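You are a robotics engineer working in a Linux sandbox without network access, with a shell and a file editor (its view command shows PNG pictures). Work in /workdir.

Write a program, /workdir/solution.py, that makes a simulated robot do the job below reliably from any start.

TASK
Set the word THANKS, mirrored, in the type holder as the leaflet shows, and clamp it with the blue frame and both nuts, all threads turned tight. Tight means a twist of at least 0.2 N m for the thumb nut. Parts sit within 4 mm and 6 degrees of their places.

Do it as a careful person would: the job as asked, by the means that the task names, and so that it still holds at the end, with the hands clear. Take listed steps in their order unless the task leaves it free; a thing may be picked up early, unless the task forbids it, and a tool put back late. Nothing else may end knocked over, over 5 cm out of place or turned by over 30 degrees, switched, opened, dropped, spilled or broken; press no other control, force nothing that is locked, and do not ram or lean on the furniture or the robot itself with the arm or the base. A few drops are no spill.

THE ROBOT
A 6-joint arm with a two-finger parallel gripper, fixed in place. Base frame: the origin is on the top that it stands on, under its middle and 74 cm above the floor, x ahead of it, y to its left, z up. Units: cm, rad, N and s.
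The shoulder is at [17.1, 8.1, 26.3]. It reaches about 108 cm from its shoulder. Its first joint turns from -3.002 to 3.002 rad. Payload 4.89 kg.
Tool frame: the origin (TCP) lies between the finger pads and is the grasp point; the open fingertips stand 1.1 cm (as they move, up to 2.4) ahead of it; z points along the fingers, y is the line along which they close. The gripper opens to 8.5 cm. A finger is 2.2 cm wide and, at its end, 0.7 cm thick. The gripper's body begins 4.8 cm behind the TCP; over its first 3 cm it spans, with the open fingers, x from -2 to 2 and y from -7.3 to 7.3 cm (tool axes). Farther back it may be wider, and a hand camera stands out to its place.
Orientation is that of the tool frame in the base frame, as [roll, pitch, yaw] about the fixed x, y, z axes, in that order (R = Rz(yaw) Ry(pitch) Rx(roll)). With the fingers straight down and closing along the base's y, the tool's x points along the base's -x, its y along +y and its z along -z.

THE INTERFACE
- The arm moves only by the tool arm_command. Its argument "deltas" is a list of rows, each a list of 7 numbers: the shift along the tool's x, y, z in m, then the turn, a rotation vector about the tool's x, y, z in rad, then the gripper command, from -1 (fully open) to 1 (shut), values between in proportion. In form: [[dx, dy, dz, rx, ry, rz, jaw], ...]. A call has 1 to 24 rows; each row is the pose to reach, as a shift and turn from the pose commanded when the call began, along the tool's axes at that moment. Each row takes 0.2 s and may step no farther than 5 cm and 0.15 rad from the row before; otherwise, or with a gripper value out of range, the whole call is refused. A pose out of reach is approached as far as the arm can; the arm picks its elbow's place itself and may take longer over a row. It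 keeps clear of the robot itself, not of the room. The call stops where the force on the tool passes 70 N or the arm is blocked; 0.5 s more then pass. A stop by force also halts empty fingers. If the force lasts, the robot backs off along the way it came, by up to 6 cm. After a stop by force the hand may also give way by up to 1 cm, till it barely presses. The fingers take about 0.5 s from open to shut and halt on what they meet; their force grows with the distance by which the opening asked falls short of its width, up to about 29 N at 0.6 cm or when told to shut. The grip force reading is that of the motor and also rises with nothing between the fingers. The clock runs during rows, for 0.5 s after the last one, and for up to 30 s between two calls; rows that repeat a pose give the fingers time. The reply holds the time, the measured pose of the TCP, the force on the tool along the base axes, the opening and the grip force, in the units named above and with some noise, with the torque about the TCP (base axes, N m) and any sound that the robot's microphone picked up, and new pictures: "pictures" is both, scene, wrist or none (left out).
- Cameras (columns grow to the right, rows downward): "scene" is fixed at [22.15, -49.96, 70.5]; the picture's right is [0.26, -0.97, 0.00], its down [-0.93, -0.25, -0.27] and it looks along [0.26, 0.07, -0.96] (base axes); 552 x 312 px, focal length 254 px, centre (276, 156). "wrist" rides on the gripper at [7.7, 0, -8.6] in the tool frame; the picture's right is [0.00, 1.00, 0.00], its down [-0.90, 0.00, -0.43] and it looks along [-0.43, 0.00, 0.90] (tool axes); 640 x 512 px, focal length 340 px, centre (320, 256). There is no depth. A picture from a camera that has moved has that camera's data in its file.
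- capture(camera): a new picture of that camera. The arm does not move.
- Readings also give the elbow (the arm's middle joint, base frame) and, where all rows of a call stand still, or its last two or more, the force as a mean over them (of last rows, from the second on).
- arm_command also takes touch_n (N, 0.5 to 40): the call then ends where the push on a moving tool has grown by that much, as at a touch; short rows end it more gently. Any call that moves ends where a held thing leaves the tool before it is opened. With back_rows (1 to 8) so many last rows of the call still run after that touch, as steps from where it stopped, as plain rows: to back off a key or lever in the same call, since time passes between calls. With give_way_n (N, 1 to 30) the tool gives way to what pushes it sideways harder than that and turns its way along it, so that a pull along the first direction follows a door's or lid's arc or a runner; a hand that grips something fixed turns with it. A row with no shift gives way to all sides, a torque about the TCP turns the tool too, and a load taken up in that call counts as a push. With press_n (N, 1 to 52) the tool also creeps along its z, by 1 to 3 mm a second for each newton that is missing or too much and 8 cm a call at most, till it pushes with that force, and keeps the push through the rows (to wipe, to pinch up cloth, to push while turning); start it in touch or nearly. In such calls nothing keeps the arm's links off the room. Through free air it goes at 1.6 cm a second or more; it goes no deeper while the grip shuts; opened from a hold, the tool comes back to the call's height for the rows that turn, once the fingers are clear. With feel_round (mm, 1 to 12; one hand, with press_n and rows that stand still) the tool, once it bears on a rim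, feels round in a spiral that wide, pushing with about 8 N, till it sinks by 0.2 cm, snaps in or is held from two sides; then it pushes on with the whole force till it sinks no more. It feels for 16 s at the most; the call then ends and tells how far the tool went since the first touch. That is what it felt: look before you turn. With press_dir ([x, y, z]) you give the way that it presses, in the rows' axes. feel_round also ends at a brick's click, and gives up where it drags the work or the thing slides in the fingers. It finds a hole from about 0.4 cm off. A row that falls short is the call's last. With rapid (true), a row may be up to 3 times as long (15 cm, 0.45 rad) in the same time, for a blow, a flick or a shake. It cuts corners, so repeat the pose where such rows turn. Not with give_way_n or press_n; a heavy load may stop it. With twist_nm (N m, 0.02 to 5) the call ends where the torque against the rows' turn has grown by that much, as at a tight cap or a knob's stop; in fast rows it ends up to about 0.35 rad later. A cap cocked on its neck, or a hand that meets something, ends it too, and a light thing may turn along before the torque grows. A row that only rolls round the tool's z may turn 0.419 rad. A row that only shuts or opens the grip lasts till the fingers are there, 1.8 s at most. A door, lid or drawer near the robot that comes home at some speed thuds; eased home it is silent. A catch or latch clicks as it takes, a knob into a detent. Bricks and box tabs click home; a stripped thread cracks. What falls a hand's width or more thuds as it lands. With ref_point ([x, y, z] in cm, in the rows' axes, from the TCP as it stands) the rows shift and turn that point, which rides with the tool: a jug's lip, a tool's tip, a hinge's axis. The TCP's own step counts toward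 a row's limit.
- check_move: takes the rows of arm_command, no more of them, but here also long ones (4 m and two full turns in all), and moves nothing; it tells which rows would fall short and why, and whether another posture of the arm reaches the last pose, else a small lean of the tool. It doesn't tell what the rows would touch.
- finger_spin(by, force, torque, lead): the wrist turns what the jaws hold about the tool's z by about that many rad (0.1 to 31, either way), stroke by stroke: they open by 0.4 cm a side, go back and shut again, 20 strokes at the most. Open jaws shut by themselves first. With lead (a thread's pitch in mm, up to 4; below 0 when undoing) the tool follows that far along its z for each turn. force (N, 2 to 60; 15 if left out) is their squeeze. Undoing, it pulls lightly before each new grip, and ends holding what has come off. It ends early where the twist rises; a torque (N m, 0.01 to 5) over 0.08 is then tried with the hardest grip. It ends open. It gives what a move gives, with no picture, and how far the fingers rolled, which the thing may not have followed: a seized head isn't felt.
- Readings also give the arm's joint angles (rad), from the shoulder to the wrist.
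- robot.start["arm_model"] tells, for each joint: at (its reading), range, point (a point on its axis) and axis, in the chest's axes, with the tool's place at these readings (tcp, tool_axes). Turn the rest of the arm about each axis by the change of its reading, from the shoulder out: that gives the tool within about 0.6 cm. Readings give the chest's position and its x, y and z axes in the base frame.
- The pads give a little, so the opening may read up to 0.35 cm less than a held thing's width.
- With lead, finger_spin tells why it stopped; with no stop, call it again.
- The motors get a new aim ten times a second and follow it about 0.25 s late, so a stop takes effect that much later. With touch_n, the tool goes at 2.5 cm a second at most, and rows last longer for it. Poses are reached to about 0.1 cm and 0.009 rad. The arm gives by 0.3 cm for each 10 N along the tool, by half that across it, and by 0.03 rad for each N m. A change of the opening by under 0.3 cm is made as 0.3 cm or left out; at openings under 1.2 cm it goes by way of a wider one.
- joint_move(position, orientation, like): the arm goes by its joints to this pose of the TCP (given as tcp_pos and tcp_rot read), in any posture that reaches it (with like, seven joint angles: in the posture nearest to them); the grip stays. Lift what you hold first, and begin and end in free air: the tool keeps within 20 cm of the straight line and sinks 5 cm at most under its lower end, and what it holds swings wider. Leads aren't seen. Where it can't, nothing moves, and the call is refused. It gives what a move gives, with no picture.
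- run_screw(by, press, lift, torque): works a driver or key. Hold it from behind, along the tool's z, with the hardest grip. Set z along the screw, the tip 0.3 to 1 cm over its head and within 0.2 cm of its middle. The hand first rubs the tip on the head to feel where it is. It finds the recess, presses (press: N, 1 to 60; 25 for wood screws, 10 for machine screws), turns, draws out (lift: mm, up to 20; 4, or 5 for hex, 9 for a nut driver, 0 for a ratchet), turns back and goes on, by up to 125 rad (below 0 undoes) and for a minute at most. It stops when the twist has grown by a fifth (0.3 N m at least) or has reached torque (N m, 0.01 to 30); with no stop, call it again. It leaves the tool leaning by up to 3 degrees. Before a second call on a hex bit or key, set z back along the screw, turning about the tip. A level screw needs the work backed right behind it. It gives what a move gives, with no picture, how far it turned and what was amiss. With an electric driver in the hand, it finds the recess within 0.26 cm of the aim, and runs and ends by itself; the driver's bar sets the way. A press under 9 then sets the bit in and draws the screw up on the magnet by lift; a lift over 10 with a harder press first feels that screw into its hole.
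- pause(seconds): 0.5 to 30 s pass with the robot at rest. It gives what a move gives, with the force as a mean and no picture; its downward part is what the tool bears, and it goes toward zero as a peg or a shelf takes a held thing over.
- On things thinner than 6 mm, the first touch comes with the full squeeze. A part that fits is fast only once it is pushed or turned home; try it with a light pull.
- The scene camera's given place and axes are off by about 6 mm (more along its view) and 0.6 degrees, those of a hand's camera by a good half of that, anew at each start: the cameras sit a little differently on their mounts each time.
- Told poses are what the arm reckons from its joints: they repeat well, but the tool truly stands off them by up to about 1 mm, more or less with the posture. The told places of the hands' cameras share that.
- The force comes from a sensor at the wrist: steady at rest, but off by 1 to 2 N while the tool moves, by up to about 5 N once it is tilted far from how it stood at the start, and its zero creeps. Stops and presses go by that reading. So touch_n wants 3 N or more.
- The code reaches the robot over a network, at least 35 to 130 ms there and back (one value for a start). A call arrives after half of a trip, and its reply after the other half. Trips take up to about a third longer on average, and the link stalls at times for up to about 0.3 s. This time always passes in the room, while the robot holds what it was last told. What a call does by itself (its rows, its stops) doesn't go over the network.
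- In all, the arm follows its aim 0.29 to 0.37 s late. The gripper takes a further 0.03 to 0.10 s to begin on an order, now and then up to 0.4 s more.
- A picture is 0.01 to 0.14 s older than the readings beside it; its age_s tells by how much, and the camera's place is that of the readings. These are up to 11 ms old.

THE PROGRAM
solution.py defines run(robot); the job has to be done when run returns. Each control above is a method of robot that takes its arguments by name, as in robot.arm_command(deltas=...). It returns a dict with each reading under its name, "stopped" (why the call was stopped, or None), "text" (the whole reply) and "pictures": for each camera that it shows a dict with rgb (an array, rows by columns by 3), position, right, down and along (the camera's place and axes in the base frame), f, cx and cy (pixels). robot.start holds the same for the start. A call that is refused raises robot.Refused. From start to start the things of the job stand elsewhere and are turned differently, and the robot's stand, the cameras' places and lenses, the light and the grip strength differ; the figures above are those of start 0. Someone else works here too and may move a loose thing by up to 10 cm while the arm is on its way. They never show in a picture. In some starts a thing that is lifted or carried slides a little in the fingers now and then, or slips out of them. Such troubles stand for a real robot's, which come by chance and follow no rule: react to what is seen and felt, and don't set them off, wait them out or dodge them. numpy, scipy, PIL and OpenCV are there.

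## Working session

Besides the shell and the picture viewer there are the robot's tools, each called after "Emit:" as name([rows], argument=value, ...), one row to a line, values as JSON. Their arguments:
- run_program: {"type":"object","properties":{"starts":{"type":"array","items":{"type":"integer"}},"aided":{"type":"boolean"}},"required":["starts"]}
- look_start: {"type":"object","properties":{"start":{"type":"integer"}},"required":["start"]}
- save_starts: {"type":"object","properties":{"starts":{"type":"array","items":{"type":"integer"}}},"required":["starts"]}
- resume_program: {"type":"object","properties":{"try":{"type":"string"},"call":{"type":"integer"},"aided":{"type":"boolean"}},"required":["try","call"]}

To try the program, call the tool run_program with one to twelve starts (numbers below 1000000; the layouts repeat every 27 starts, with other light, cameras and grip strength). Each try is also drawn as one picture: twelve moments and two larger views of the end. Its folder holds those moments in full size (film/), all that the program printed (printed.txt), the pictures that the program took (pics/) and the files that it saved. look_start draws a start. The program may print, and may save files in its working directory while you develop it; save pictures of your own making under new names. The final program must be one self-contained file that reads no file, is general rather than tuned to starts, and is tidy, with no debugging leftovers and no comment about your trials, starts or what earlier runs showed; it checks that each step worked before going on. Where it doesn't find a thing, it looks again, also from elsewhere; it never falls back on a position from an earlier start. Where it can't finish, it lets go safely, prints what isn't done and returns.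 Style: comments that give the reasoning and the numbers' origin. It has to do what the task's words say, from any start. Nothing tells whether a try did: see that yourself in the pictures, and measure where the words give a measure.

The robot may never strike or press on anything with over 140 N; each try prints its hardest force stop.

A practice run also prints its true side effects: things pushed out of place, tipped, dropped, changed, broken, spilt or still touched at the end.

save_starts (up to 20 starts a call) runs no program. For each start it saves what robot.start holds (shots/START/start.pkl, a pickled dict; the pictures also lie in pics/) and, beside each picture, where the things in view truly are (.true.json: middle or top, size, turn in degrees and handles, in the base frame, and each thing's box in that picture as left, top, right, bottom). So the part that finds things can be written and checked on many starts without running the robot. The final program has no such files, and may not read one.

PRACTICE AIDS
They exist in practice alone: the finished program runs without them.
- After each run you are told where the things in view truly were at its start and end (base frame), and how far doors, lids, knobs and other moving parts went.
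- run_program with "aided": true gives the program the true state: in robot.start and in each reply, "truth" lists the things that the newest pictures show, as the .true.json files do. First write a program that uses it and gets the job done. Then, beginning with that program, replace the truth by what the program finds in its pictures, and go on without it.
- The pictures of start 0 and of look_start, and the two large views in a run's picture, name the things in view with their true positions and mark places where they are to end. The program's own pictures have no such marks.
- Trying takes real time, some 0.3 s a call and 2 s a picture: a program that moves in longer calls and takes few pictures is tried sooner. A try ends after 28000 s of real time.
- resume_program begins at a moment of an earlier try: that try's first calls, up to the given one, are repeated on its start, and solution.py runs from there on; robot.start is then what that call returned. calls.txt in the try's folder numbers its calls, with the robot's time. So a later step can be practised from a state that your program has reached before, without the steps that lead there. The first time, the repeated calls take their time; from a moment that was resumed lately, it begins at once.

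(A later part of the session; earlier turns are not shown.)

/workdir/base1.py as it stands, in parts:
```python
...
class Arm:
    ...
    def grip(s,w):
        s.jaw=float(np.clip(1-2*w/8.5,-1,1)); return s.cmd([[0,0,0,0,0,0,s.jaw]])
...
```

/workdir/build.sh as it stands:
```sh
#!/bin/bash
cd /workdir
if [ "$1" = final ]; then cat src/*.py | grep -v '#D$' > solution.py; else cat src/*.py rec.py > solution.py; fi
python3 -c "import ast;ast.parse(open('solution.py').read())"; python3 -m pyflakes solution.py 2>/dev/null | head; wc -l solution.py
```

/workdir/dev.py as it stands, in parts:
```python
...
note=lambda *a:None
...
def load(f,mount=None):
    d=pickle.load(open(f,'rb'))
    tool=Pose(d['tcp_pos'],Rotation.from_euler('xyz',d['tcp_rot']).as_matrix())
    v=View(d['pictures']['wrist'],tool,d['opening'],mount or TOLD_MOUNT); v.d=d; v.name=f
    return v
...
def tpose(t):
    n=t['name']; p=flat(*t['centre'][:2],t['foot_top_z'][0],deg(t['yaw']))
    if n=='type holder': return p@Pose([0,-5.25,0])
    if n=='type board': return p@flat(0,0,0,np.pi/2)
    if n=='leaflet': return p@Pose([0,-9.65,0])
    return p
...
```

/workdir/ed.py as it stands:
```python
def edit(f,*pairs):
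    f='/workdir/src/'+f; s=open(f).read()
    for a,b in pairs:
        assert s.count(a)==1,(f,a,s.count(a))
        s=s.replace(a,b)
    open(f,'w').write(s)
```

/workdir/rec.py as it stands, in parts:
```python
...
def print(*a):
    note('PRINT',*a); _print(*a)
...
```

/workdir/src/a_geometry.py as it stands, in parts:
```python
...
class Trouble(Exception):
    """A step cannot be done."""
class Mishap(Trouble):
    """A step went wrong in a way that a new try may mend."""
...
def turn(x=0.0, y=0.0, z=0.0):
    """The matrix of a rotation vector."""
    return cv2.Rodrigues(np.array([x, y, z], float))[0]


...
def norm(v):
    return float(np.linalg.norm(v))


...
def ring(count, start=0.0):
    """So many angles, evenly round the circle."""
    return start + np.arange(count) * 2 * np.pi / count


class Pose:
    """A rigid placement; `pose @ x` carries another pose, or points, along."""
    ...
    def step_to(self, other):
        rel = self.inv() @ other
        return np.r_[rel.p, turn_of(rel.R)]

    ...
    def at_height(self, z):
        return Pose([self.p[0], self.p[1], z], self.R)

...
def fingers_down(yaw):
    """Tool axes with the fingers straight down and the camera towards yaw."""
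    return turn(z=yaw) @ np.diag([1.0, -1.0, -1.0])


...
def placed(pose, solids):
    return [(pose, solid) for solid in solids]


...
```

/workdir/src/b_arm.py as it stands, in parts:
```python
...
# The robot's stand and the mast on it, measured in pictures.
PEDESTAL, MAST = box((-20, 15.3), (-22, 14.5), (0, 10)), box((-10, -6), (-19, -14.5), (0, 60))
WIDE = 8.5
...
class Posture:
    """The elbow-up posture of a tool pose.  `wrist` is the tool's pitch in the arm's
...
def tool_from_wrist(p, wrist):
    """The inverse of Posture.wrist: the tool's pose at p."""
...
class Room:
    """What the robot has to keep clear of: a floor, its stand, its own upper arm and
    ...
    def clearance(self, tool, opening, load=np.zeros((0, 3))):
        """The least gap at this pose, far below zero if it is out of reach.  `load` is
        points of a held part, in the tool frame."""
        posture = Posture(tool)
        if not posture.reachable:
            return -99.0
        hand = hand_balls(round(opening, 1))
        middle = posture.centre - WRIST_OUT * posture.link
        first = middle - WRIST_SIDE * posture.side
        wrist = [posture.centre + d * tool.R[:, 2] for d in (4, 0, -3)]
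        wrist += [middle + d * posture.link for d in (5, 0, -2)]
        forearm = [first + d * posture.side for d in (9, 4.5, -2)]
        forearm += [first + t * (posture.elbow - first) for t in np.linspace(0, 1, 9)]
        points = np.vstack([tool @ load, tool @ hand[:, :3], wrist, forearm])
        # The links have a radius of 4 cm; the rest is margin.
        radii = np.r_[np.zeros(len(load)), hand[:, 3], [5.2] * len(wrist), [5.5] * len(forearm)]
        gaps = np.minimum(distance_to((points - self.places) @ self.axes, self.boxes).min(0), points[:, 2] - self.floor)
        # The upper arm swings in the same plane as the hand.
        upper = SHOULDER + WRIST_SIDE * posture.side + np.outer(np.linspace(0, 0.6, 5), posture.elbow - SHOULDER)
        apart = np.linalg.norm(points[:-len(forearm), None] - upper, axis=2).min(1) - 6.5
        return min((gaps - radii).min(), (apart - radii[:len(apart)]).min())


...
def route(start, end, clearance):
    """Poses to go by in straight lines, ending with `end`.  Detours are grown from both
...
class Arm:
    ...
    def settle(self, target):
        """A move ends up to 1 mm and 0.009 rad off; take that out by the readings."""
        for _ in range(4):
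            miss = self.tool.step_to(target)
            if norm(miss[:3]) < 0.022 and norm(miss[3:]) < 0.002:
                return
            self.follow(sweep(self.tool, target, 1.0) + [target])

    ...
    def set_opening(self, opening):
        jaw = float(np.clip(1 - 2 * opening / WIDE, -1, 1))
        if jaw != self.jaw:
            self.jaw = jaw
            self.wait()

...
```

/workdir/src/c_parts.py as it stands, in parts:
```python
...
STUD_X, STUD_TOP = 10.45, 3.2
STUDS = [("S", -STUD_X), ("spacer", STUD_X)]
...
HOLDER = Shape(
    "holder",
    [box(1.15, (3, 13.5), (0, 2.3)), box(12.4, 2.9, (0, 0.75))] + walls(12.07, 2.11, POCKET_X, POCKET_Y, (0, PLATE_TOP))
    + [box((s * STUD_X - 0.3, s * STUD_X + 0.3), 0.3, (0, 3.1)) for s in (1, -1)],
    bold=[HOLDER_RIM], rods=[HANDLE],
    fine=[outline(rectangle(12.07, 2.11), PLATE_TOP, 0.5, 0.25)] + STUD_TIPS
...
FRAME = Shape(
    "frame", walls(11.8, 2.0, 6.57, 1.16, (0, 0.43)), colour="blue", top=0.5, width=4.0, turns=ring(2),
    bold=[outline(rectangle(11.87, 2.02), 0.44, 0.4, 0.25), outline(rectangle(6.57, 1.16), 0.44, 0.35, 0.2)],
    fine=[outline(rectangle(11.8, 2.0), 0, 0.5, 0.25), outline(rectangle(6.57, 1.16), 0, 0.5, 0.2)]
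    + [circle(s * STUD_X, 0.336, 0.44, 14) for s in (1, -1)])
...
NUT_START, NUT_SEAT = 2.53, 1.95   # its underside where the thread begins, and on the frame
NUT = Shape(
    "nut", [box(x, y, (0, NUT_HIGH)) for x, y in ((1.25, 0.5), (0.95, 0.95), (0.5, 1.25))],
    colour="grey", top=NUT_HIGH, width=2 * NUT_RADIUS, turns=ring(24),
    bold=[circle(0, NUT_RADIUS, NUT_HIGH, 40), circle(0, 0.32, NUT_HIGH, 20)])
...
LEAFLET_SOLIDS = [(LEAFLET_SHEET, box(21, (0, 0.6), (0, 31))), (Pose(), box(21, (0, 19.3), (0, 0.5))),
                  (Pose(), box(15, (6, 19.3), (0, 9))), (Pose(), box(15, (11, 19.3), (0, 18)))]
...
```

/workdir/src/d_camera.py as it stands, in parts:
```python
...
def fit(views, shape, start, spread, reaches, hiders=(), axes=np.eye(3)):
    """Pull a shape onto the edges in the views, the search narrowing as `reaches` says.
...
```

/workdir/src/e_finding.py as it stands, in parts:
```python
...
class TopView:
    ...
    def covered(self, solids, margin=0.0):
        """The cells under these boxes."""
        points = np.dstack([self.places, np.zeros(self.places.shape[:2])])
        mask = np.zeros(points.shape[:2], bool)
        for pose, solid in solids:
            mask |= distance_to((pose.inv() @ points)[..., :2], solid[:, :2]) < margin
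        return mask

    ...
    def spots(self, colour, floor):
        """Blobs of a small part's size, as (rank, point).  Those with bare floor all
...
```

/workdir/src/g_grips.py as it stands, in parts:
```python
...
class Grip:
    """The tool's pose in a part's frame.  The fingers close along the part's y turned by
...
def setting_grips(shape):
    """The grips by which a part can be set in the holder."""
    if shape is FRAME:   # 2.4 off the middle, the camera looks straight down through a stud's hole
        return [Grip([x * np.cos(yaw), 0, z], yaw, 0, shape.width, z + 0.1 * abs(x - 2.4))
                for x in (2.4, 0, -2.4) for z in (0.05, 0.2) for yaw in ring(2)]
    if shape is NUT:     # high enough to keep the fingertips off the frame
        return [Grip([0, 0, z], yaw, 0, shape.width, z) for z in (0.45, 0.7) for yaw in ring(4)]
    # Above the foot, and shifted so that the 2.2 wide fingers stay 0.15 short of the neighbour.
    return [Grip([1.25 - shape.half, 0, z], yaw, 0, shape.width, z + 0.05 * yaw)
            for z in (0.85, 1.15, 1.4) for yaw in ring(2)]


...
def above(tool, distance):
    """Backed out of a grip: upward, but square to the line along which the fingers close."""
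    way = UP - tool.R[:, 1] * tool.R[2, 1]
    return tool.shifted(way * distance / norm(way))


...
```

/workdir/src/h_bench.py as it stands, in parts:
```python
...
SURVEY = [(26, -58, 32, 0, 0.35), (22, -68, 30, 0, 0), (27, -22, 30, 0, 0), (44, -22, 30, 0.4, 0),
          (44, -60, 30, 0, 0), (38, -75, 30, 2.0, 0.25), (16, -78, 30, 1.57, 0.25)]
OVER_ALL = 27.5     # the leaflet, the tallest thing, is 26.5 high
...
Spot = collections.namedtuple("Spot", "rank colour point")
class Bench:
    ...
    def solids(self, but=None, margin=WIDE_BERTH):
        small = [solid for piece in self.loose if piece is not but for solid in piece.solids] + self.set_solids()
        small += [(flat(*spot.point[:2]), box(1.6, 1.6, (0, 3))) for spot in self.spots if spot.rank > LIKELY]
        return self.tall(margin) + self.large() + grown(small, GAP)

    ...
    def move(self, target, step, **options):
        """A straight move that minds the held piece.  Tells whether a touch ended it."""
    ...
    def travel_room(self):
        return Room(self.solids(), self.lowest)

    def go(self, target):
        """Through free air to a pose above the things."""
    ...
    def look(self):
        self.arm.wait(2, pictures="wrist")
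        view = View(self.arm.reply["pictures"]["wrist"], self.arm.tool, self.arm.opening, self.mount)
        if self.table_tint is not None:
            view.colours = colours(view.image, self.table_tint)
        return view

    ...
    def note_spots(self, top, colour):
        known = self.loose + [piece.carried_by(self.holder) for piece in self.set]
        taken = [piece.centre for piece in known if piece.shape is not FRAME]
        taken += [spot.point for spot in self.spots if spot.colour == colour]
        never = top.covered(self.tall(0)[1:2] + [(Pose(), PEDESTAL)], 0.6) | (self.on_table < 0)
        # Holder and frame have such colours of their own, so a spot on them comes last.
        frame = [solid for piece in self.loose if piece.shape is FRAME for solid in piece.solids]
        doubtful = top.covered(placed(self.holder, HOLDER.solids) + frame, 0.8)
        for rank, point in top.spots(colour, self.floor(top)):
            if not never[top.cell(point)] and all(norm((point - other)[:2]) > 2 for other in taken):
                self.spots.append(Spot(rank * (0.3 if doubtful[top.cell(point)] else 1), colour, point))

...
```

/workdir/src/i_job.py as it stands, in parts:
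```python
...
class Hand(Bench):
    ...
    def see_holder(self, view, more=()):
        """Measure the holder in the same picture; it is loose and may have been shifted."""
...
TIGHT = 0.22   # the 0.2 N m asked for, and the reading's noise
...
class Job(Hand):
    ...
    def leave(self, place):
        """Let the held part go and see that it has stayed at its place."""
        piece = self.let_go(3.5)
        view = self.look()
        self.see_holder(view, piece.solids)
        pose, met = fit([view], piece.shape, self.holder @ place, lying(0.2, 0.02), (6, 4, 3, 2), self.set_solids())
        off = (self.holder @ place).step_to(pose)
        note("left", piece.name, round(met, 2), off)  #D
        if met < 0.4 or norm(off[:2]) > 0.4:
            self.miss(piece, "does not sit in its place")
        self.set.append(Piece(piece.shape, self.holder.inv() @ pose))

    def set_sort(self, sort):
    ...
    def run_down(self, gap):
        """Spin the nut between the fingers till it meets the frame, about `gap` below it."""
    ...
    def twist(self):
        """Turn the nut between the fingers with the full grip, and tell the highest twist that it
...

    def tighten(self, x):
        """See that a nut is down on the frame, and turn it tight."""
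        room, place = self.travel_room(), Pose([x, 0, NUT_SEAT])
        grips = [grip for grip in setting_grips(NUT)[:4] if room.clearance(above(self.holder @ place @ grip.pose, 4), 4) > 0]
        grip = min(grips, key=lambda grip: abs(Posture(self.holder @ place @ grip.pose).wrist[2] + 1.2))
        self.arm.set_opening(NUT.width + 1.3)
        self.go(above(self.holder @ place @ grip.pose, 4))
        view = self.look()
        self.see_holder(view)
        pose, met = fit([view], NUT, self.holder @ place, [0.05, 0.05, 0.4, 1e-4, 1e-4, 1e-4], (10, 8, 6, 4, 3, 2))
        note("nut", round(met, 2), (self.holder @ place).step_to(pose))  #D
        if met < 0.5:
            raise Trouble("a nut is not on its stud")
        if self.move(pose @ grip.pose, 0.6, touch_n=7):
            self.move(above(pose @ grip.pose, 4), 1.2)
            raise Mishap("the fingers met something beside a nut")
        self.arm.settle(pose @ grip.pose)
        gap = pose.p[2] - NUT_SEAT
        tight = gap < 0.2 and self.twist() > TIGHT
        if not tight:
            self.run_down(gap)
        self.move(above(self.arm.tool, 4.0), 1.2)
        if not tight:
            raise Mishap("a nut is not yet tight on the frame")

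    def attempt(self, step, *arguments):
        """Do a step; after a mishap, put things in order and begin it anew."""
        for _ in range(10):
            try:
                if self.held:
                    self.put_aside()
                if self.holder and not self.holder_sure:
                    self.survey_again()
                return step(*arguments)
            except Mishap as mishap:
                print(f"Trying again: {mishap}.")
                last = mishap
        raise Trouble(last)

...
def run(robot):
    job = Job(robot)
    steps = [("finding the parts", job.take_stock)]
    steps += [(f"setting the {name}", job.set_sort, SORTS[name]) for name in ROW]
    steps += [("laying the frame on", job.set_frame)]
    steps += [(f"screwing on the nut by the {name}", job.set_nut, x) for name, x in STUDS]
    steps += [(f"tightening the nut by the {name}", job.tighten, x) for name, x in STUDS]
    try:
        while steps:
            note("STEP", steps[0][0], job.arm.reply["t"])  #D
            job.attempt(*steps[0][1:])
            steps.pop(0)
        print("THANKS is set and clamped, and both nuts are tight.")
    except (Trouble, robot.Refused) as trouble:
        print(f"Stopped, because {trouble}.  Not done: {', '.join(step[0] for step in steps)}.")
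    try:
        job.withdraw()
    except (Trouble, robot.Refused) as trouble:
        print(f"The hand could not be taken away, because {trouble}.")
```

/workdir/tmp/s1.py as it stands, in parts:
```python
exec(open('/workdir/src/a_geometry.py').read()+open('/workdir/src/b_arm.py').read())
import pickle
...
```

View /workdir/tmp/a.png

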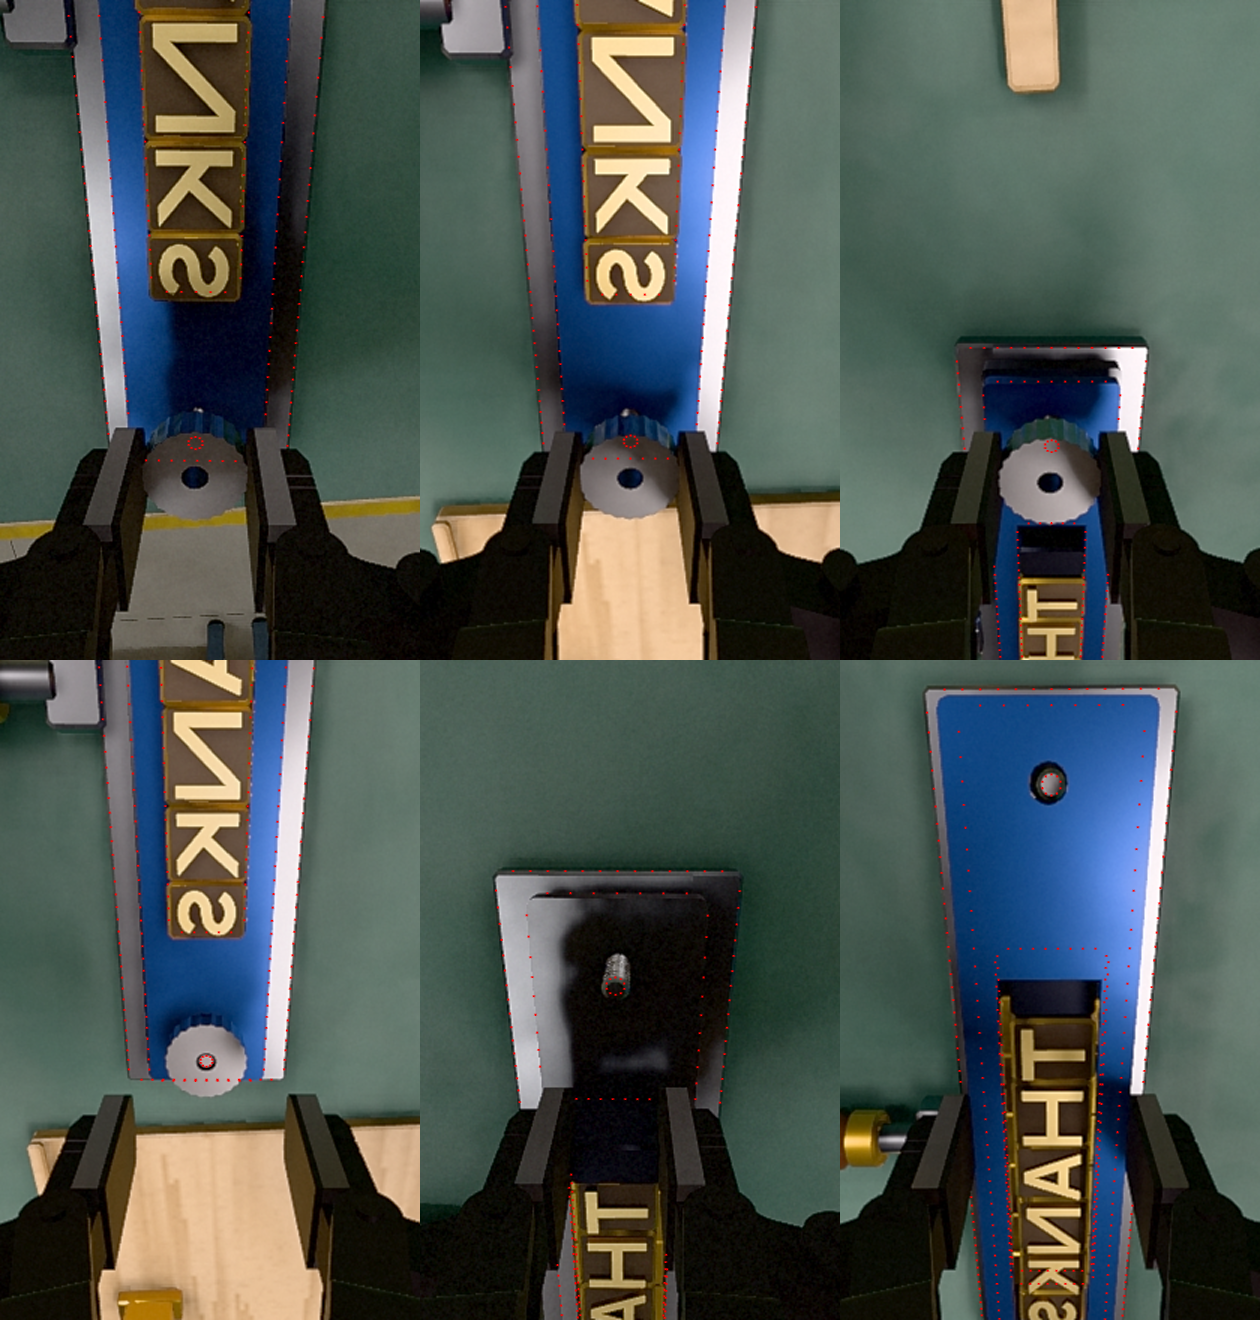

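```bash
cd /workdir && python3 - <<'EOF'
exec(open('ed.py').read())
edit('g_grips.py',
('''    if shape is NUT:     # high enough to keep the fingertips off the frame
        return [Grip([0, 0, z], yaw, 0, shape.width, z) for z in (0.45, 0.7) for yaw in ring(4)]
''','''    if shape is NUT:     # the fingertips clear of the frame; from the handle's side the holder is seen best
        return [Grip([0, 0, z], yaw, 0, shape.width, z + abs(yaw - np.pi / 2))
                for z in (0.45, 0.7) for yaw in (np.pi / 2, np.pi / 4, 0.75 * np.pi, 0, np.pi)]
'''))
edit('h_bench.py',
('''| (self.on_table < 0)
''','''| (self.on_table < 0)
        never |= top.covered(placed(self.holder, HOLDER.solids[:1]))   # the handle
'''))
s=open('src/i_job.py').read()
a=s.index('    def tighten(self, x):'); b=s.index('    def attempt(')
s=s[:a]+'''    def tighten(self, x):
        """See whether a nut is down on the frame, turn it on, and tell whether it is tight."""
        room, place = self.travel_room(), self.holder @ Pose([x, 0, NUT_SEAT])
        grips = [grip for grip in setting_grips(NUT) if room.clearance(above(place @ grip.pose, 4), 4) > 0.5]
        if not grips:
            raise Trouble("the fingers cannot get at a nut")
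        self.arm.set_opening(NUT.width + 1.3)
        self.go(above(place @ grips[0].pose, 4))
        view = self.look()
        self.see_holder(view)
        place = self.holder @ Pose([x, 0, NUT_SEAT])
        pose, met = fit([view], NUT, place, [0.05, 0.05, 0.4, 1e-4, 1e-4, 1e-4], (10, 8, 6, 4, 3, 2))
        note("nut", round(met, 2), place.step_to(pose))  #D
        if met < 0.5:
            raise Mishap("a nut is not seen on its stud")
        # The last joint starts far enough back for all strokes.
        tool = tool_from_wrist(pose @ grips[0].pose.p, [0, 0, -1.2])
        self.go(above(tool, 4))
        if self.move(tool, 0.6, touch_n=7):
            self.move(above(tool, 4), 1.2)
            raise Mishap("the fingers met something beside a nut")
        self.arm.settle(tool)
        gap = pose.p[2] - NUT_SEAT
        tight = gap < 0.25 and self.twist() > TIGHT
        if not tight:
            self.run_down(gap)
        self.move(above(self.arm.tool, 4.0), 1.2)
        return tight

    def tighten_both(self):
        slack = STUDS
        for _ in range(4):
            slack = [(name, x) for name, x in slack if not self.tighten(x)]
        if slack:
            raise Trouble(f"the nut by the {slack[0][0]} was not felt to be tight")

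'''+s[b:]
open('src/i_job.py','w').write(s)
edit('i_job.py',
('''    steps += [(f"tightening the nut by the {name}", job.tighten, x) for name, x in STUDS]
''','''    steps += [("tightening the nuts", job.tighten_both)]
'''),
('''        if met < 0.4 or norm(off[:2]) > 0.4:
''','''        if met < 0.4 or norm(off[:2]) > 0.4:
            if piece.shape is not FRAME:
                self.spots.append(Spot(1.0, piece.shape.colour, piece.centre))
'''))
EOF
./build.sh; cat > tmp/s3.py <<'EOF'
exec(open('/workdir/dev.py').read())
np.set_printoptions(precision=2,suppress=True,linewidth=200)
for i in range(40):
    s=pickle.load(open(f'/workdir/shots/{i}/start.pkl','rb'))
    start=Pose(s['tcp_pos'],Rotation.from_euler('xyz',s['tcp_rot']).as_matrix()); room=Room([])
    ends=[tool_from_wrist(start.at_height(max(start.p[2],33)).p,Posture(start).wrist+[p,0,0]) for p in (0,.15,.3,.45)]
    c=[room.clearance(e,WIDE) for e in ends]
    if min(c)<2.5:
        e=max(ends,key=lambda end:min(room.clearance(end,WIDE),2.5))
        x,y,z,yaw,lean=SURVEY[0]; r2=Room([],OVER_ALL)
        w=route(e,Pose([x,y,z],fingers_down(yaw)@turn(y=-lean)),lambda p:r2.clearance(p,8.5))
        print(i,round(room.clearance(start,WIDE),2),np.array(c),w and len(w))
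L=pickle.load(open('layouts.pk','rb'))
for i,T in L.items():
    if 'leaflet' not in T: continue
    h=tpose(T['type holder']); room=Room([(tpose(T['leaflet'])@p,b) for p,b in LEAFLET_SOLIDS],-5)
    print(i,[round(min(room.clearance(tool_from_wrist(h@[x,0,4.8],[0,0,r]),3.9) for r in np.linspace(-3,3,25)),1) for x in (-STUD_X,STUD_X)],end='; ')
EOF
python3 tmp/s3.py
```

```text
1901 solution.py
3 2.07 [  0.9    4.49 -99.   -99.  ] 3
5 -2.46 [-2.14 -0.77  0.06  0.19] 1
17 1.47 [  0.97   4.57 -99.   -99.  ] 3
19 -1.07 [-0.32  0.9   1.06  0.95] 1
21 1.94 [  1.58   5.23 -99.   -99.  ] 1
24 -0.46 [0.69 1.23 1.2  0.8 ] 1
26 1.68 [  1.36   5.01 -99.   -99.  ] 1
30 1.39 [  1.39   5.04 -99.   -99.  ] 1
33 -1.02 [-0.82  0.37  0.74  0.99] 1
34 -0.17 [0.16 0.66 1.02 0.97] 1
37 -2.17 [-1.5  -1.34 -0.52  0.19] 1
0 [np.float64(3.2), np.float64(7.5)]; 1 [np.float64(7.5), np.float64(7.5)]; 2 [np.float64(7.5), np.float64(6.8)]; 3 [np.float64(3.8), np.float64(7.5)]; 4 [np.float64(7.5), np.float64(7.5)]; 5 [np.float64(7.5), np.float64(7.5)]; 6 [np.float64(7.5), np.float64(7.5)]; 7 [np.float64(7.5), np.float64(7.5)]; 9 [np.float64(7.5), np.float64(7.5)]; 10 [np.float64(7.5), np.float64(7.5)]; 11 [np.float64(7.5), np.float64(7.5)]; 12 [np.float64(7.5), np.float64(7.5)]; 13 [np.float64(7.5), np.float64(2.3)]; 14 [np.float64(4.8), np.float64(7.5)]; 15 [np.float64(7.5), np.float64(7.5)]; 17 [np.float64(3.2), np.float64(2.5)]; 18 [np.float64(7.5), np.float64(7.5)]; 19 [np.float64(7.5), np.float64(4.7)]; 20 [np.float64(7.5), np.float64(7.5)]; 21 [np.float64(7.5), np.float64(7.5)]; 22 [np.float64(7.5), np.float64(7.5)]; 23 [np.float64(7.5), np.float64(7.5)]; 24 [np.float64(7.5), np.float64(7.5)]; 26 [np.float64(7.5), np.float64(4.1)]; 
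```

```bash
cd /workdir && python3 - <<'EOF'
exec(open('ed.py').read())
edit('b_arm.py',('(-19, -14.5), (0, 60))','(-19, -14.5), (0, 55))'),
('''        # The links have a radius of 4 cm; the rest is margin.
''','''        # The links have a radius of 4 cm, the elbow one of 6; the rest is margin.
'''),
('[5.5] * len(forearm)]','[5.5] * (len(forearm) - 1), 7.5]'))
EOF
./build.sh; python3 tmp/s3.py | head -12
```

```text
1901 solution.py
3 0.15 [ -0.67   2.49 -99.   -99.  ] 2
5 0.5 [1.69 3.27 4.15 4.6 ] 1
17 -0.28 [ -0.59   2.57 -99.   -99.  ] 2
21 0.34 [  0.13   3.23 -99.   -99.  ] 1
26 0.05 [ -0.14   3.01 -99.   -99.  ] 1
30 -0.1 [ -0.1    3.04 -99.   -99.  ] 1
33 -0.52 [2.39 3.64 4.58 5.12] 1
37 -1.19 [0.98 2.59 3.9  4.67] 1
0 [np.float64(3.2), np.float64(7.5)]; 1 [np.float64(7.5), np.float64(7.5)]; 2 [np.float64(7.5), np.float64(6.8)]; 3 [np.float64(4.1), np.float64(7.5)]; 4 [np.float64(7.5), np.float64(7.5)]; 5 [np.float64(7.5), np.float64(7.5)]; 6 [np.float64(7.5), np.float64(7.5)]; 7 [np.float64(7.5), np.float64(7.5)]; 9 [np.float64(7.5), np.float64(7.5)]; 10 [np.float64(7.5), np.float64(7.5)]; 11 [np.float64(7.5), np.float64(7.5)]; 12 [np.float64(7.5), np.float64(7.5)]; 13 [np.float64(7.5), np.float64(2.3)]; 14 [np.float64(4.8), np.float64(7.5)]; 15 [np.float64(7.5), np.float64(7.5)]; 17 [np.float64(3.3), np.float64(2.5)]; 18 [np.float64(7.5), np.float64(7.5)]; 19 [np.float64(7.5), np.float64(5.2)]; 20 [np.float64(7.5), np.float64(7.5)]; 21 [np.float64(7.5), np.float64(7.5)]; 22 [np.float64(7.5), np.float64(7.5)]; 23 [np.float64(7.5), np.float64(7.5)]; 24 [np.float64(7.5), np.float64(7.5)]; 26 [np.float64(7.5), np.float64(4.2)]; 
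```

Emit:
run_program(starts=[3,4,2,5,10,13,17,27], aided=true)

```text
start 3: the program ran to its end; ended at 1788 s after 779 calls; force stops 0; side effects: none; picture: runs/019_start3/film.png
truly, at the start (base frame, cm): type holder middle [22.5, -54.2, 1.6], turned -61.0 degrees; brass letter s middle [41.5, -70.1, 1.3], turned 143.0 degrees; brass letter k middle [42.4, -79.6, 1.3], turned -77.0 degrees; brass letter n middle [42.8, -85.9, 1.3], turned -85.0 degrees; brass letter a middle [39.5, -65.4, 1.3], turned -67.0 degrees; brass letter h middle [11.1, -89.2, 1.3], turned -73.0 degrees; brass letter t middle [11.1, -84.5, 1.3], turned 91.0 degrees; steel spacer middle [26.2, -93.3, 1.1], turned -5.0 degrees; clamp frame middle [28.5, -31.6, 1.5], turned -162.0 degrees; thumb nut middle [25.1, -11.8, 0.7], turned 28.0 degrees; thumb nut middle [41.2, -43.8, 0.7], turned -131.0 degrees; leaflet middle [-3.4, -65.4, 13.3], turned 93.0 degrees; brass letter l middle [19.1, -80.5, 2.1], turned 90.0 degrees
truly, at the end (base frame, cm): type holder middle [22.7, -54.1, 1.6], turned -61.0 degrees; brass letter s middle [15.4, -51.6, 2.0], turned 119.0 degrees; brass letter k middle [16.2, -53.1, 2.0], turned -61.0 degrees; brass letter n middle [17.2, -54.9, 2.0], turned -61.0 degrees; brass letter a middle [18.2, -56.8, 2.0], turned -61.0 degrees; brass letter h middle [19.2, -58.6, 2.0], turned -61.0 degrees; brass letter t middle [20.1, -60.3, 2.0], turned -61.0 degrees; steel spacer middle [20.8, -61.7, 1.8], turned -61.0 degrees; clamp frame middle [18.0, -56.6, 1.7], turned 118.0 degrees; thumb nut middle [23.1, -65.7, 2.6], turned -57.0 degrees; thumb nut middle [13.1, -47.5, 2.6], turned 46.0 degrees; leaflet middle [-3.4, -65.4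, 13.3], turned 93.0 degrees; frame rest middle [28.5, -31.6, 0.6], turned -162.0 degrees; brass letter l middle [19.1, -80.5, 2.1], turned 90.0 degrees; type board middle [25.5, -80.5, 0.6], turned 90.0 degrees; brass letter e middle [31.9, -80.5, 2.1], turned 90.0 degrees
Trying again: the arm could not reach a pose.
Trying again: the arm could not reach a pose.
Trying again: the arm could not reach a pose.
Trying again: the arm could not reach a pose.
Trying again: the arm could not reach a pose.
Trying again: the arm could not reach a pose.
Trying again: the arm could not reach a pose.
Trying again: the holder is no longer where it was seen.
Trying again: the holder is no longer where it was seen.
THANKS is set and clamped, and both nuts are tight.

start 4: the program ran to its end; ended at 1417 s after 704 calls; force stops 0; side effects: none; picture: runs/019_start4/film.png
truly, at the start (base frame, cm): type holder middle [35.8, -55.3, 1.6], turned 174.0 degrees; brass letter s middle [47.6, -84.8, 1.3], turned 16.0 degrees; brass letter k middle [5.2, -80.9, 1.3], turned 72.0 degrees; brass letter n middle [10.6, -56.1, 1.3], turned -86.0 degrees; brass letter a middle [18.6, -47.6, 1.3], turned 161.0 degrees; brass letter h middle [14.8, -72.6, 1.3], turned 19.0 degrees; brass letter t middle [31.3, -79.1, 2.1], turned 52.0 degrees; steel spacer middle [18.5, -93.0, 1.1], turned 114.0 degrees; clamp frame middle [24.0, -34.5, 1.5], turned -170.0 degrees; thumb nut middle [43.5, -25.5, 0.7], turned -1.0 degrees; thumb nut middle [40.5, -37.1, 0.7], turned 4.0 degrees; frame rest middle [24.0, -34.5, 0.6], turned -170.0 degrees; brass letter l middle [24.7, -77.5, 2.1], turned 89.0 degrees; brass letter e middle [37.5, -77.6, 2.1], turned 89.0 degrees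; type board middle [31.1, -77.6, 0.6], turned 89.0 degrees; leaflet middle [-3.5, -56.0, 13.3], turned 89.0 degrees
truly, at the end (base frame, cm): type holder middle [34.9, -57.6, 1.6], turned 172.0 degrees; brass letter s middle [41.2, -53.1, 2.0], turned -8.0 degrees; brass letter k middle [39.5, -52.9, 2.0], turned 172.0 degrees; brass letter n middle [37.4, -52.6, 2.0], turned 172.0 degrees; brass letter a middle [35.3, -52.3, 2.0], turned 172.0 degrees; brass letter h middle [33.3, -52.0, 2.0], turned 172.0 degrees; brass letter t middle [31.4, -51.8, 2.0], turned 172.0 degrees; steel spacer middle [29.9, -51.5, 1.8], turned 172.0 degrees; clamp frame middle [35.5, -52.3, 1.7], turned -8.0 degrees; thumb nut middle [25.3, -50.9, 2.6], turned 126.0 degrees; thumb nut middle [45.9, -53.8, 2.6], turned 54.0 degrees; frame rest middle [24.0, -34.5, 0.6], turned -170.0 degrees; brass letter e middle [37.5, -77.6, 2.1], turned 89.0 degrees; type board middle [31.1, -77.6, 0.6], turned 89.0 degrees; brass letter l middle [24.7, -77.5, 2.1], turned 89.0 degrees; leaflet middle [-3.5, -56.0, 13.3], turned 89.0 degrees
Trying again: the N slipped out of the fingers.
Trying again: the H slipped out of the fingers.
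Trying again: the T has shifted in the fingers.
Trying again: the holder is no longer where it was seen.
THANKS is set and clamped, and both nuts are tight.

start 2: the program ran to its end; ended at 1386 s after 637 calls; force stops 0; side effects: none; picture: runs/019_start2/film.png
truly, at the start (base frame, cm): type holder middle [29.3, -63.8, 1.6], turned -101.0 degrees; brass letter s middle [46.0, -70.8, 1.3], turned 51.0 degrees; brass letter k middle [17.6, -92.1, 1.3], turned 93.0 degrees; brass letter n middle [45.8, -84.8, 1.3], turned -149.0 degrees; brass letter a middle [12.5, -84.3, 1.3], turned 21.0 degrees; brass letter h middle [32.1, -92.6, 2.1], turned -28.0 degrees; brass letter t middle [6.4, -82.4, 1.3], turned 0.0 degrees; steel spacer middle [38.5, -85.5, 1.9], turned 152.0 degrees; clamp frame middle [35.9, -44.7, 1.5], turned 179.0 degrees; thumb nut middle [32.1, -37.6, 0.7], turned -61.0 degrees; thumb nut middle [35.5, -26.2, 0.7], turned -113.0 degrees; frame rest middle [35.9, -44.7, 0.6], turned 179.0 degrees; leaflet middle [-0.2, -58.0, 13.3], turned 91.0 degrees; nesting box lid middle [26.5, -11.0, 0.7], turned 92.0 degrees
truly, at the end (base frame, cm): type holder middle [29.3, -63.7, 1.6], turned -101.0 degrees; brass letter s middle [25.3, -57.1, 2.0], turned 79.0 degrees; brass letter k middle [24.9, -58.8, 2.0], turned -101.0 degrees; brass letter n middle [24.5, -60.8, 2.0], turned -101.0 degrees; brass letter a middle [24.1, -62.8, 2.0], turned -101.0 degrees; brass letter h middle [23.7, -64.9, 2.0], turned -101.0 degrees; brass letter t middle [23.3, -66.8, 2.0], turned -101.0 degrees; steel spacer middle [23.0, -68.2, 1.8], turned -101.0 degrees; clamp frame middle [24.1, -62.6, 1.7], turned -102.0 degrees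; thumb nut middle [26.2, -52.5, 2.6], turned 76.0 degrees; thumb nut middle [22.1, -72.8, 2.6], turned 88.0 degrees; frame rest middle [35.9, -44.7, 0.6], turned 179.0 degrees; leaflet middle [-0.2, -58.0, 13.3], turned 91.0 degrees; brass letter l middle [27.3, -91.2, 2.1], turned 94.0 degrees; type board middle [33.7, -90.8, 0.6], turned 94.0 degrees; brass letter e middle [40.0, -90.3, 2.1], turned 94.0 degrees
Trying again: the holder is no longer where it was seen.
THANKS is set and clamped, and both nuts are tight.

start 5: the program ran to its end; ended at 1340 s after 648 calls; force stops 0; side effects: none; picture: runs/019_start5/film.png
truly, at the start (base frame, cm): type holder middle [24.5, -58.2, 1.6], turned 93.0 degrees; brass letter s middle [21.6, -93.6, 2.1], turned -1.0 degrees; brass letter k middle [28.9, -95.9, 1.0], turned -76.0 degrees; brass letter n middle [16.5, -89.4, 2.1], turned 125.0 degrees; brass letter a middle [40.3, -66.0, 1.3], turned -124.0 degrees; brass letter h middle [40.3, -84.5, 1.3], turned 127.0 degrees; brass letter t middle [37.8, -50.3, 1.3], turned -178.0 degrees; steel spacer middle [43.8, -72.9, 1.1], turned -36.0 degrees; clamp frame middle [27.4, -34.0, 1.5], turned 159.0 degrees; thumb nut middle [48.0, -26.7, 0.7], turned 20.0 degrees; thumb nut middle [36.0, -24.5, 0.7], turned 159.0 degrees; leaflet middle [-4.1, -48.6, 13.3], turned 92.0 degrees; frame rest middle [27.4, -34.0, 0.6], turned 159.0 degrees
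truly, at the end (base frame, cm): type holder middle [24.5, -58.2, 1.6], turned 93.0 degrees; brass letter s middle [30.1, -63.5, 2.0], turned 93.0 degrees; brass letter k middle [30.1, -61.8, 2.0], turned 93.0 degrees; brass letter n middle [29.9, -59.7, 2.0], turned -87.0 degrees; brass letter a middle [29.8, -57.6, 2.0], turned 93.0 degrees; brass letter h middle [29.7, -55.6, 2.0], turned 93.0 degrees; brass letter t middle [29.5, -53.6, 2.0], turned 93.0 degrees; steel spacer middle [29.5, -52.1, 1.8], turned -87.0 degrees; clamp frame middle [29.8, -57.8, 1.7], turned 93.0 degrees; thumb nut middle [30.4, -68.2, 2.6], turned -70.0 degrees; thumb nut middle [29.2, -47.5, 2.6], turned 177.0 degrees; frame rest middle [27.4, -34.0, 0.6], turned 159.0 degrees; brass letter e middle [29.9, -84.0, 2.1], turned 94.0 degrees; leaflet middle [-4.1, -48.6, 13.3], turned 92.0 degrees; type board middle [23.6, -84.5, 0.6], turned 94.0 degrees; brass letter l middle [17.2, -84.9, 2.1], turned 94.0 degrees
Trying again: the K is no longer where it was seen.
THANKS is set and clamped, and both nuts are tight.

start 10: the program ran to its end; ended at 1156 s after 586 calls; force stops 0; side effects: none; picture: runs/019_start10/film.png
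truly, at the start (base frame, cm): type holder middle [26.0, -52.1, 1.6], turned 89.0 degrees; brass letter s middle [26.1, -68.5, 1.3], turned 130.0 degrees; brass letter k middle [50.1, -49.4, 1.3], turned 63.0 degrees; brass letter n middle [20.6, -88.5, 1.3], turned 90.0 degrees; brass letter a middle [52.7, -89.7, 1.3], turned 104.0 degrees; brass letter h middle [48.0, -57.9, 1.3], turned -171.0 degrees; brass letter t middle [42.0, -67.6, 1.3], turned 60.0 degrees; steel spacer middle [34.4, -69.0, 0.6], turned -134.0 degrees; clamp frame middle [33.7, -29.2, 1.5], turned -155.0 degrees; thumb nut middle [40.5, -41.2, 0.7], turned 25.0 degrees; thumb nut middle [41.0, -18.7, 0.7], turned -135.0 degrees
truly, at the end (base frame, cm): type holder middle [26.0, -52.0, 1.6], turned 89.0 degrees; brass letter s middle [31.1, -57.8, 2.0], turned 89.0 degrees; brass letter k middle [31.2, -56.0, 2.0], turned 89.0 degrees; brass letter n middle [31.2, -54.0, 2.0], turned 89.0 degrees; brass letter a middle [31.2, -51.9, 2.0], turned 89.0 degrees; brass letter h middle [31.3, -49.8, 2.0], turned -91.0 degrees; brass letter t middle [31.2, -47.9, 2.0], turned 89.0 degrees; steel spacer middle [31.3, -46.4, 1.8], turned -90.0 degrees; clamp frame middle [31.2, -52.1, 1.7], turned -91.0 degrees; thumb nut middle [31.1, -62.5, 2.6], turned -4.0 degrees; thumb nut middle [31.3, -41.7, 2.6], turned -137.0 degrees; frame rest middle [33.7, -29.2, 0.6], turned -155.0 degrees; leaflet middle [2.7, -50.2, 13.3], turned 100.0 degrees; brass letter l middle [29.1, -80.5, 2.1], turned 90.0 degrees; type board middle [35.5, -80.5, 0.6], turned 90.0 degrees; brass letter e middle [41.9, -80.5, 2.1], turned 90.0 degrees
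THANKS is set and clamped, and both nuts are tight.

start 13: the program ran to its end; ended at 810 s after 334 calls; force stops 0; side effects: none; picture: runs/019_start13/film.png
truly, at the start (base frame, cm): type holder middle [31.7, -34.9, 1.6], turned 180.0 degrees; brass letter s middle [36.5, -49.9, 1.3], turned -88.0 degrees; brass letter k middle [49.7, -52.7, 1.3], turned 168.0 degrees; brass letter n middle [18.5, -71.2, 1.3], turned -83.0 degrees; brass letter a middle [26.9, -53.4, 1.0], turned -75.0 degrees; brass letter h middle [35.3, -64.4, 2.1], turned -131.0 degrees; brass letter t middle [51.6, -37.8, 1.3], turned -30.0 degrees; steel spacer middle [33.5, -46.4, 1.1], turned -90.0 degrees; clamp frame middle [38.8, -20.3, 1.5], turned 178.0 degrees; thumb nut middle [29.2, -6.5, 0.7], turned -67.0 degrees; thumb nut middle [40.9, 0.5, 0.7], turned 25.0 degrees; frame rest middle [38.8, -20.3, 0.6], turned 178.0 degrees; nesting box lid middle [31.5, 14.0, 0.7], turned 92.0 degrees
truly, at the end (base frame, cm): type holder middle [31.7, -34.9, 1.6], turned 180.0 degrees; brass letter s middle [39.7, -45.9, 1.3], turned -73.0 degrees; brass letter k middle [49.7, -52.7, 1.3], turned 168.0 degrees; brass letter n middle [18.5, -71.2, 1.3], turned -83.0 degrees; brass letter a middle [26.9, -53.4, 1.0], turned -75.0 degrees; brass letter h middle [35.3, -64.4, 2.1], turned -131.0 degrees; brass letter t middle [51.6, -37.8, 1.3], turned -30.0 degrees; steel spacer middle [33.2, -46.4, 1.1], turned -91.0 degrees; clamp frame middle [38.8, -20.3, 1.5], turned 178.0 degrees; thumb nut middle [29.2, -6.5, 0.7], turned -67.0 degrees; frame rest middle [38.8, -20.3, 0.6], turned 178.0 degrees; leaflet middle [3.4, -49.9, 13.3], turned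 88.0 degrees; brass letter l middle [27.1, -65.2, 2.1], turned 90.0 degrees; type board middle [33.5, -65.1, 0.6], turned 90.0 degrees; nesting box lid middle [31.5, 14.0, 0.7], turned 92.0 degrees; brass letter e middle [39.9, -65.1, 2.1], turned 90.0 degrees
Trying again: the S slipped out of the fingers.
Trying again: the S is no longer where it was seen.
Trying again: the S is no longer where it was seen.
Trying again: the S is no longer where it was seen.
Trying again: the S is no longer where it was seen.
Trying again: the S is no longer where it was seen.
Trying again: the S is no longer where it was seen.
Trying again: the S is no longer where it was seen.
Trying again: the S is no longer where it was seen.
Trying again: the S is no longer where it was seen.
Stopped, because the S is no longer where it was seen.  Not done: setting the S, setting the K, setting the N, setting the A, setting the H, setting the T, setting the spacer, laying the frame on, screwing on the nut by the S, screwing on the nut by the spacer, tightening the nuts.

start 17: the program ran to its end; ended at 166 s after 72 calls; force stops 0; side effects: none; picture: runs/019_start17/film.png
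truly, at the start (base frame, cm): type holder middle [18.0, -53.2, 1.6], turned -88.0 degrees; brass letter s middle [12.8, -75.8, 1.3], turned -46.0 degrees; brass letter k middle [30.1, -44.5, 1.3], turned -94.0 degrees; brass letter n middle [41.9, -88.4, 1.3], turned 85.0 degrees; brass letter a middle [18.3, -89.5, 2.1], turned -79.0 degrees; brass letter h middle [43.1, -78.8, 1.3], turned 33.0 degrees; brass letter t middle [34.1, -67.1, 1.3], turned 151.0 degrees; steel spacer middle [2.6, -86.3, 1.1], turned -43.0 degrees; clamp frame middle [29.8, -31.0, 1.5], turned 164.0 degrees; thumb nut middle [19.3, -19.3, 0.7], turned 0.0 degrees; thumb nut middle [30.4, -51.0, 0.7], turned -94.0 degrees; leaflet middle [-5.6, -46.0, 13.3], turned 100.0 degrees
truly, at the end (base frame, cm): type holder middle [18.0, -53.2, 1.6], turned -88.0 degrees; brass letter s middle [12.8, -75.8, 1.3], turned -46.0 degrees; brass letter k middle [30.1, -44.5, 1.3], turned -94.0 degrees; brass letter n middle [41.9, -88.4, 1.3], turned 85.0 degrees; brass letter a middle [18.3, -89.5, 2.1], turned -79.0 degrees; brass letter h middle [43.1, -78.8, 1.3], turned 33.0 degrees; brass letter t middle [34.1, -67.1, 1.3], turned 151.0 degrees; steel spacer middle [2.6, -86.3, 1.1], turned -43.0 degrees; clamp frame middle [29.8, -31.0, 1.5], turned 164.0 degrees; thumb nut middle [30.4, -51.0, 0.7], turned -94.0 degrees; leaflet middle [-5.6, -46.0, 13.3], turned 100.0 degrees; brass letter l middle [19.1, -80.5, 2.1], turned 90.0 degrees; type board middle [25.5, -80.5, 0.6], turned 90.0 degrees; frame rest middle [29.8, -31.0, 0.6], turned 164.0 degrees; brass letter e middle [31.9, -80.5, 2.1], turned 90.0 degrees
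Trying again: the arm could not reach a pose.
Trying again: the arm could not reach a pose.
Trying again: the arm could not reach a pose.
Trying again: the arm could not reach a pose.
Trying again: the arm could not reach a pose.
Trying again: the arm could not reach a pose.
Trying again: the arm could not reach a pose.
Trying again: the arm could not reach a pose.
Trying again: the arm could not reach a pose.
Trying again: the arm could not reach a pose.
Stopped, because the arm could not reach a pose.  Not done: finding the parts, setting the S, setting the K, setting the N, setting the A, setting the H, setting the T, setting the spacer, laying the frame on, screwing on the nut by the S, screwing on the nut by the spacer, tightening the nuts.

start 27: the program ran to its end; ended at 1207 s after 573 calls; force stops 0; side effects: none; picture: runs/019_start27/film.png
truly, at the start (base frame, cm): type holder middle [26.6, -53.4, 1.6], turned 2.0 degrees; brass letter s middle [36.6, -87.8, 2.1], turned 123.0 degrees; brass letter k middle [45.0, -65.2, 1.3], turned 54.0 degrees; brass letter n middle [30.7, -72.2, 2.1], turned -7.0 degrees; brass letter a middle [46.2, -89.1, 1.3], turned 59.0 degrees; brass letter h middle [22.5, -67.4, 1.3], turned -72.0 degrees; brass letter t middle [25.1, -76.3, 2.1], turned 27.0 degrees; steel spacer middle [15.1, -66.8, 1.1], turned -110.0 degrees; clamp frame middle [29.3, -36.4, 1.5], turned 170.0 degrees; thumb nut middle [38.1, -25.2, 0.7], turned -1.0 degrees; thumb nut middle [47.0, -45.9, 0.7], turned 129.0 degrees; frame rest middle [29.3, -36.4, 0.6], turned 170.0 degrees; leaflet middle [0.0, -57.9, 13.3], turned 96.0 degrees; brass letter l middle [24.1, -80.5, 2.1], turned 90.0 degrees; type board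 middle [30.5, -80.5, 0.6], turned 90.0 degrees; brass letter e middle [36.9, -80.5, 2.1], turned 90.0 degrees
truly, at the end (base frame, cm): type holder middle [26.5, -53.1, 1.6], turned 3.0 degrees; brass letter s middle [21.1, -58.7, 2.0], turned 3.0 degrees; brass letter k middle [22.9, -58.6, 2.0], turned 3.0 degrees; brass letter n middle [24.9, -58.5, 2.0], turned -177.0 degrees; brass letter a middle [27.0, -58.4, 2.0], turned 3.0 degrees; brass letter h middle [29.0, -58.3, 2.0], turned -177.0 degrees; brass letter t middle [31.0, -58.2, 2.0], turned 3.0 degrees; steel spacer middle [32.5, -58.1, 1.8], turned -177.0 degrees; clamp frame middle [26.8, -58.5, 1.7], turned 3.0 degrees; thumb nut middle [16.4, -58.9, 2.6], turned -115.0 degrees; thumb nut middle [37.2, -57.9, 2.6], turned 44.0 degrees; frame rest middle [29.3, -36.4, 0.6], turned 170.0 degrees; leaflet middle [0.0, -57.9, 13.3], turned 96.0 degrees; brass letter l middle [24.1, -80.5, 2.1], turned 90.0 degrees; type board middle [30.5, -80.5, 0.6], turned 90.0 degrees; brass letter e middle [36.9, -80.5, 2.1], turned 90.0 degrees
Trying again: the nut could not be gripped.
THANKS is set and clamped, and both nuts are tight.
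```

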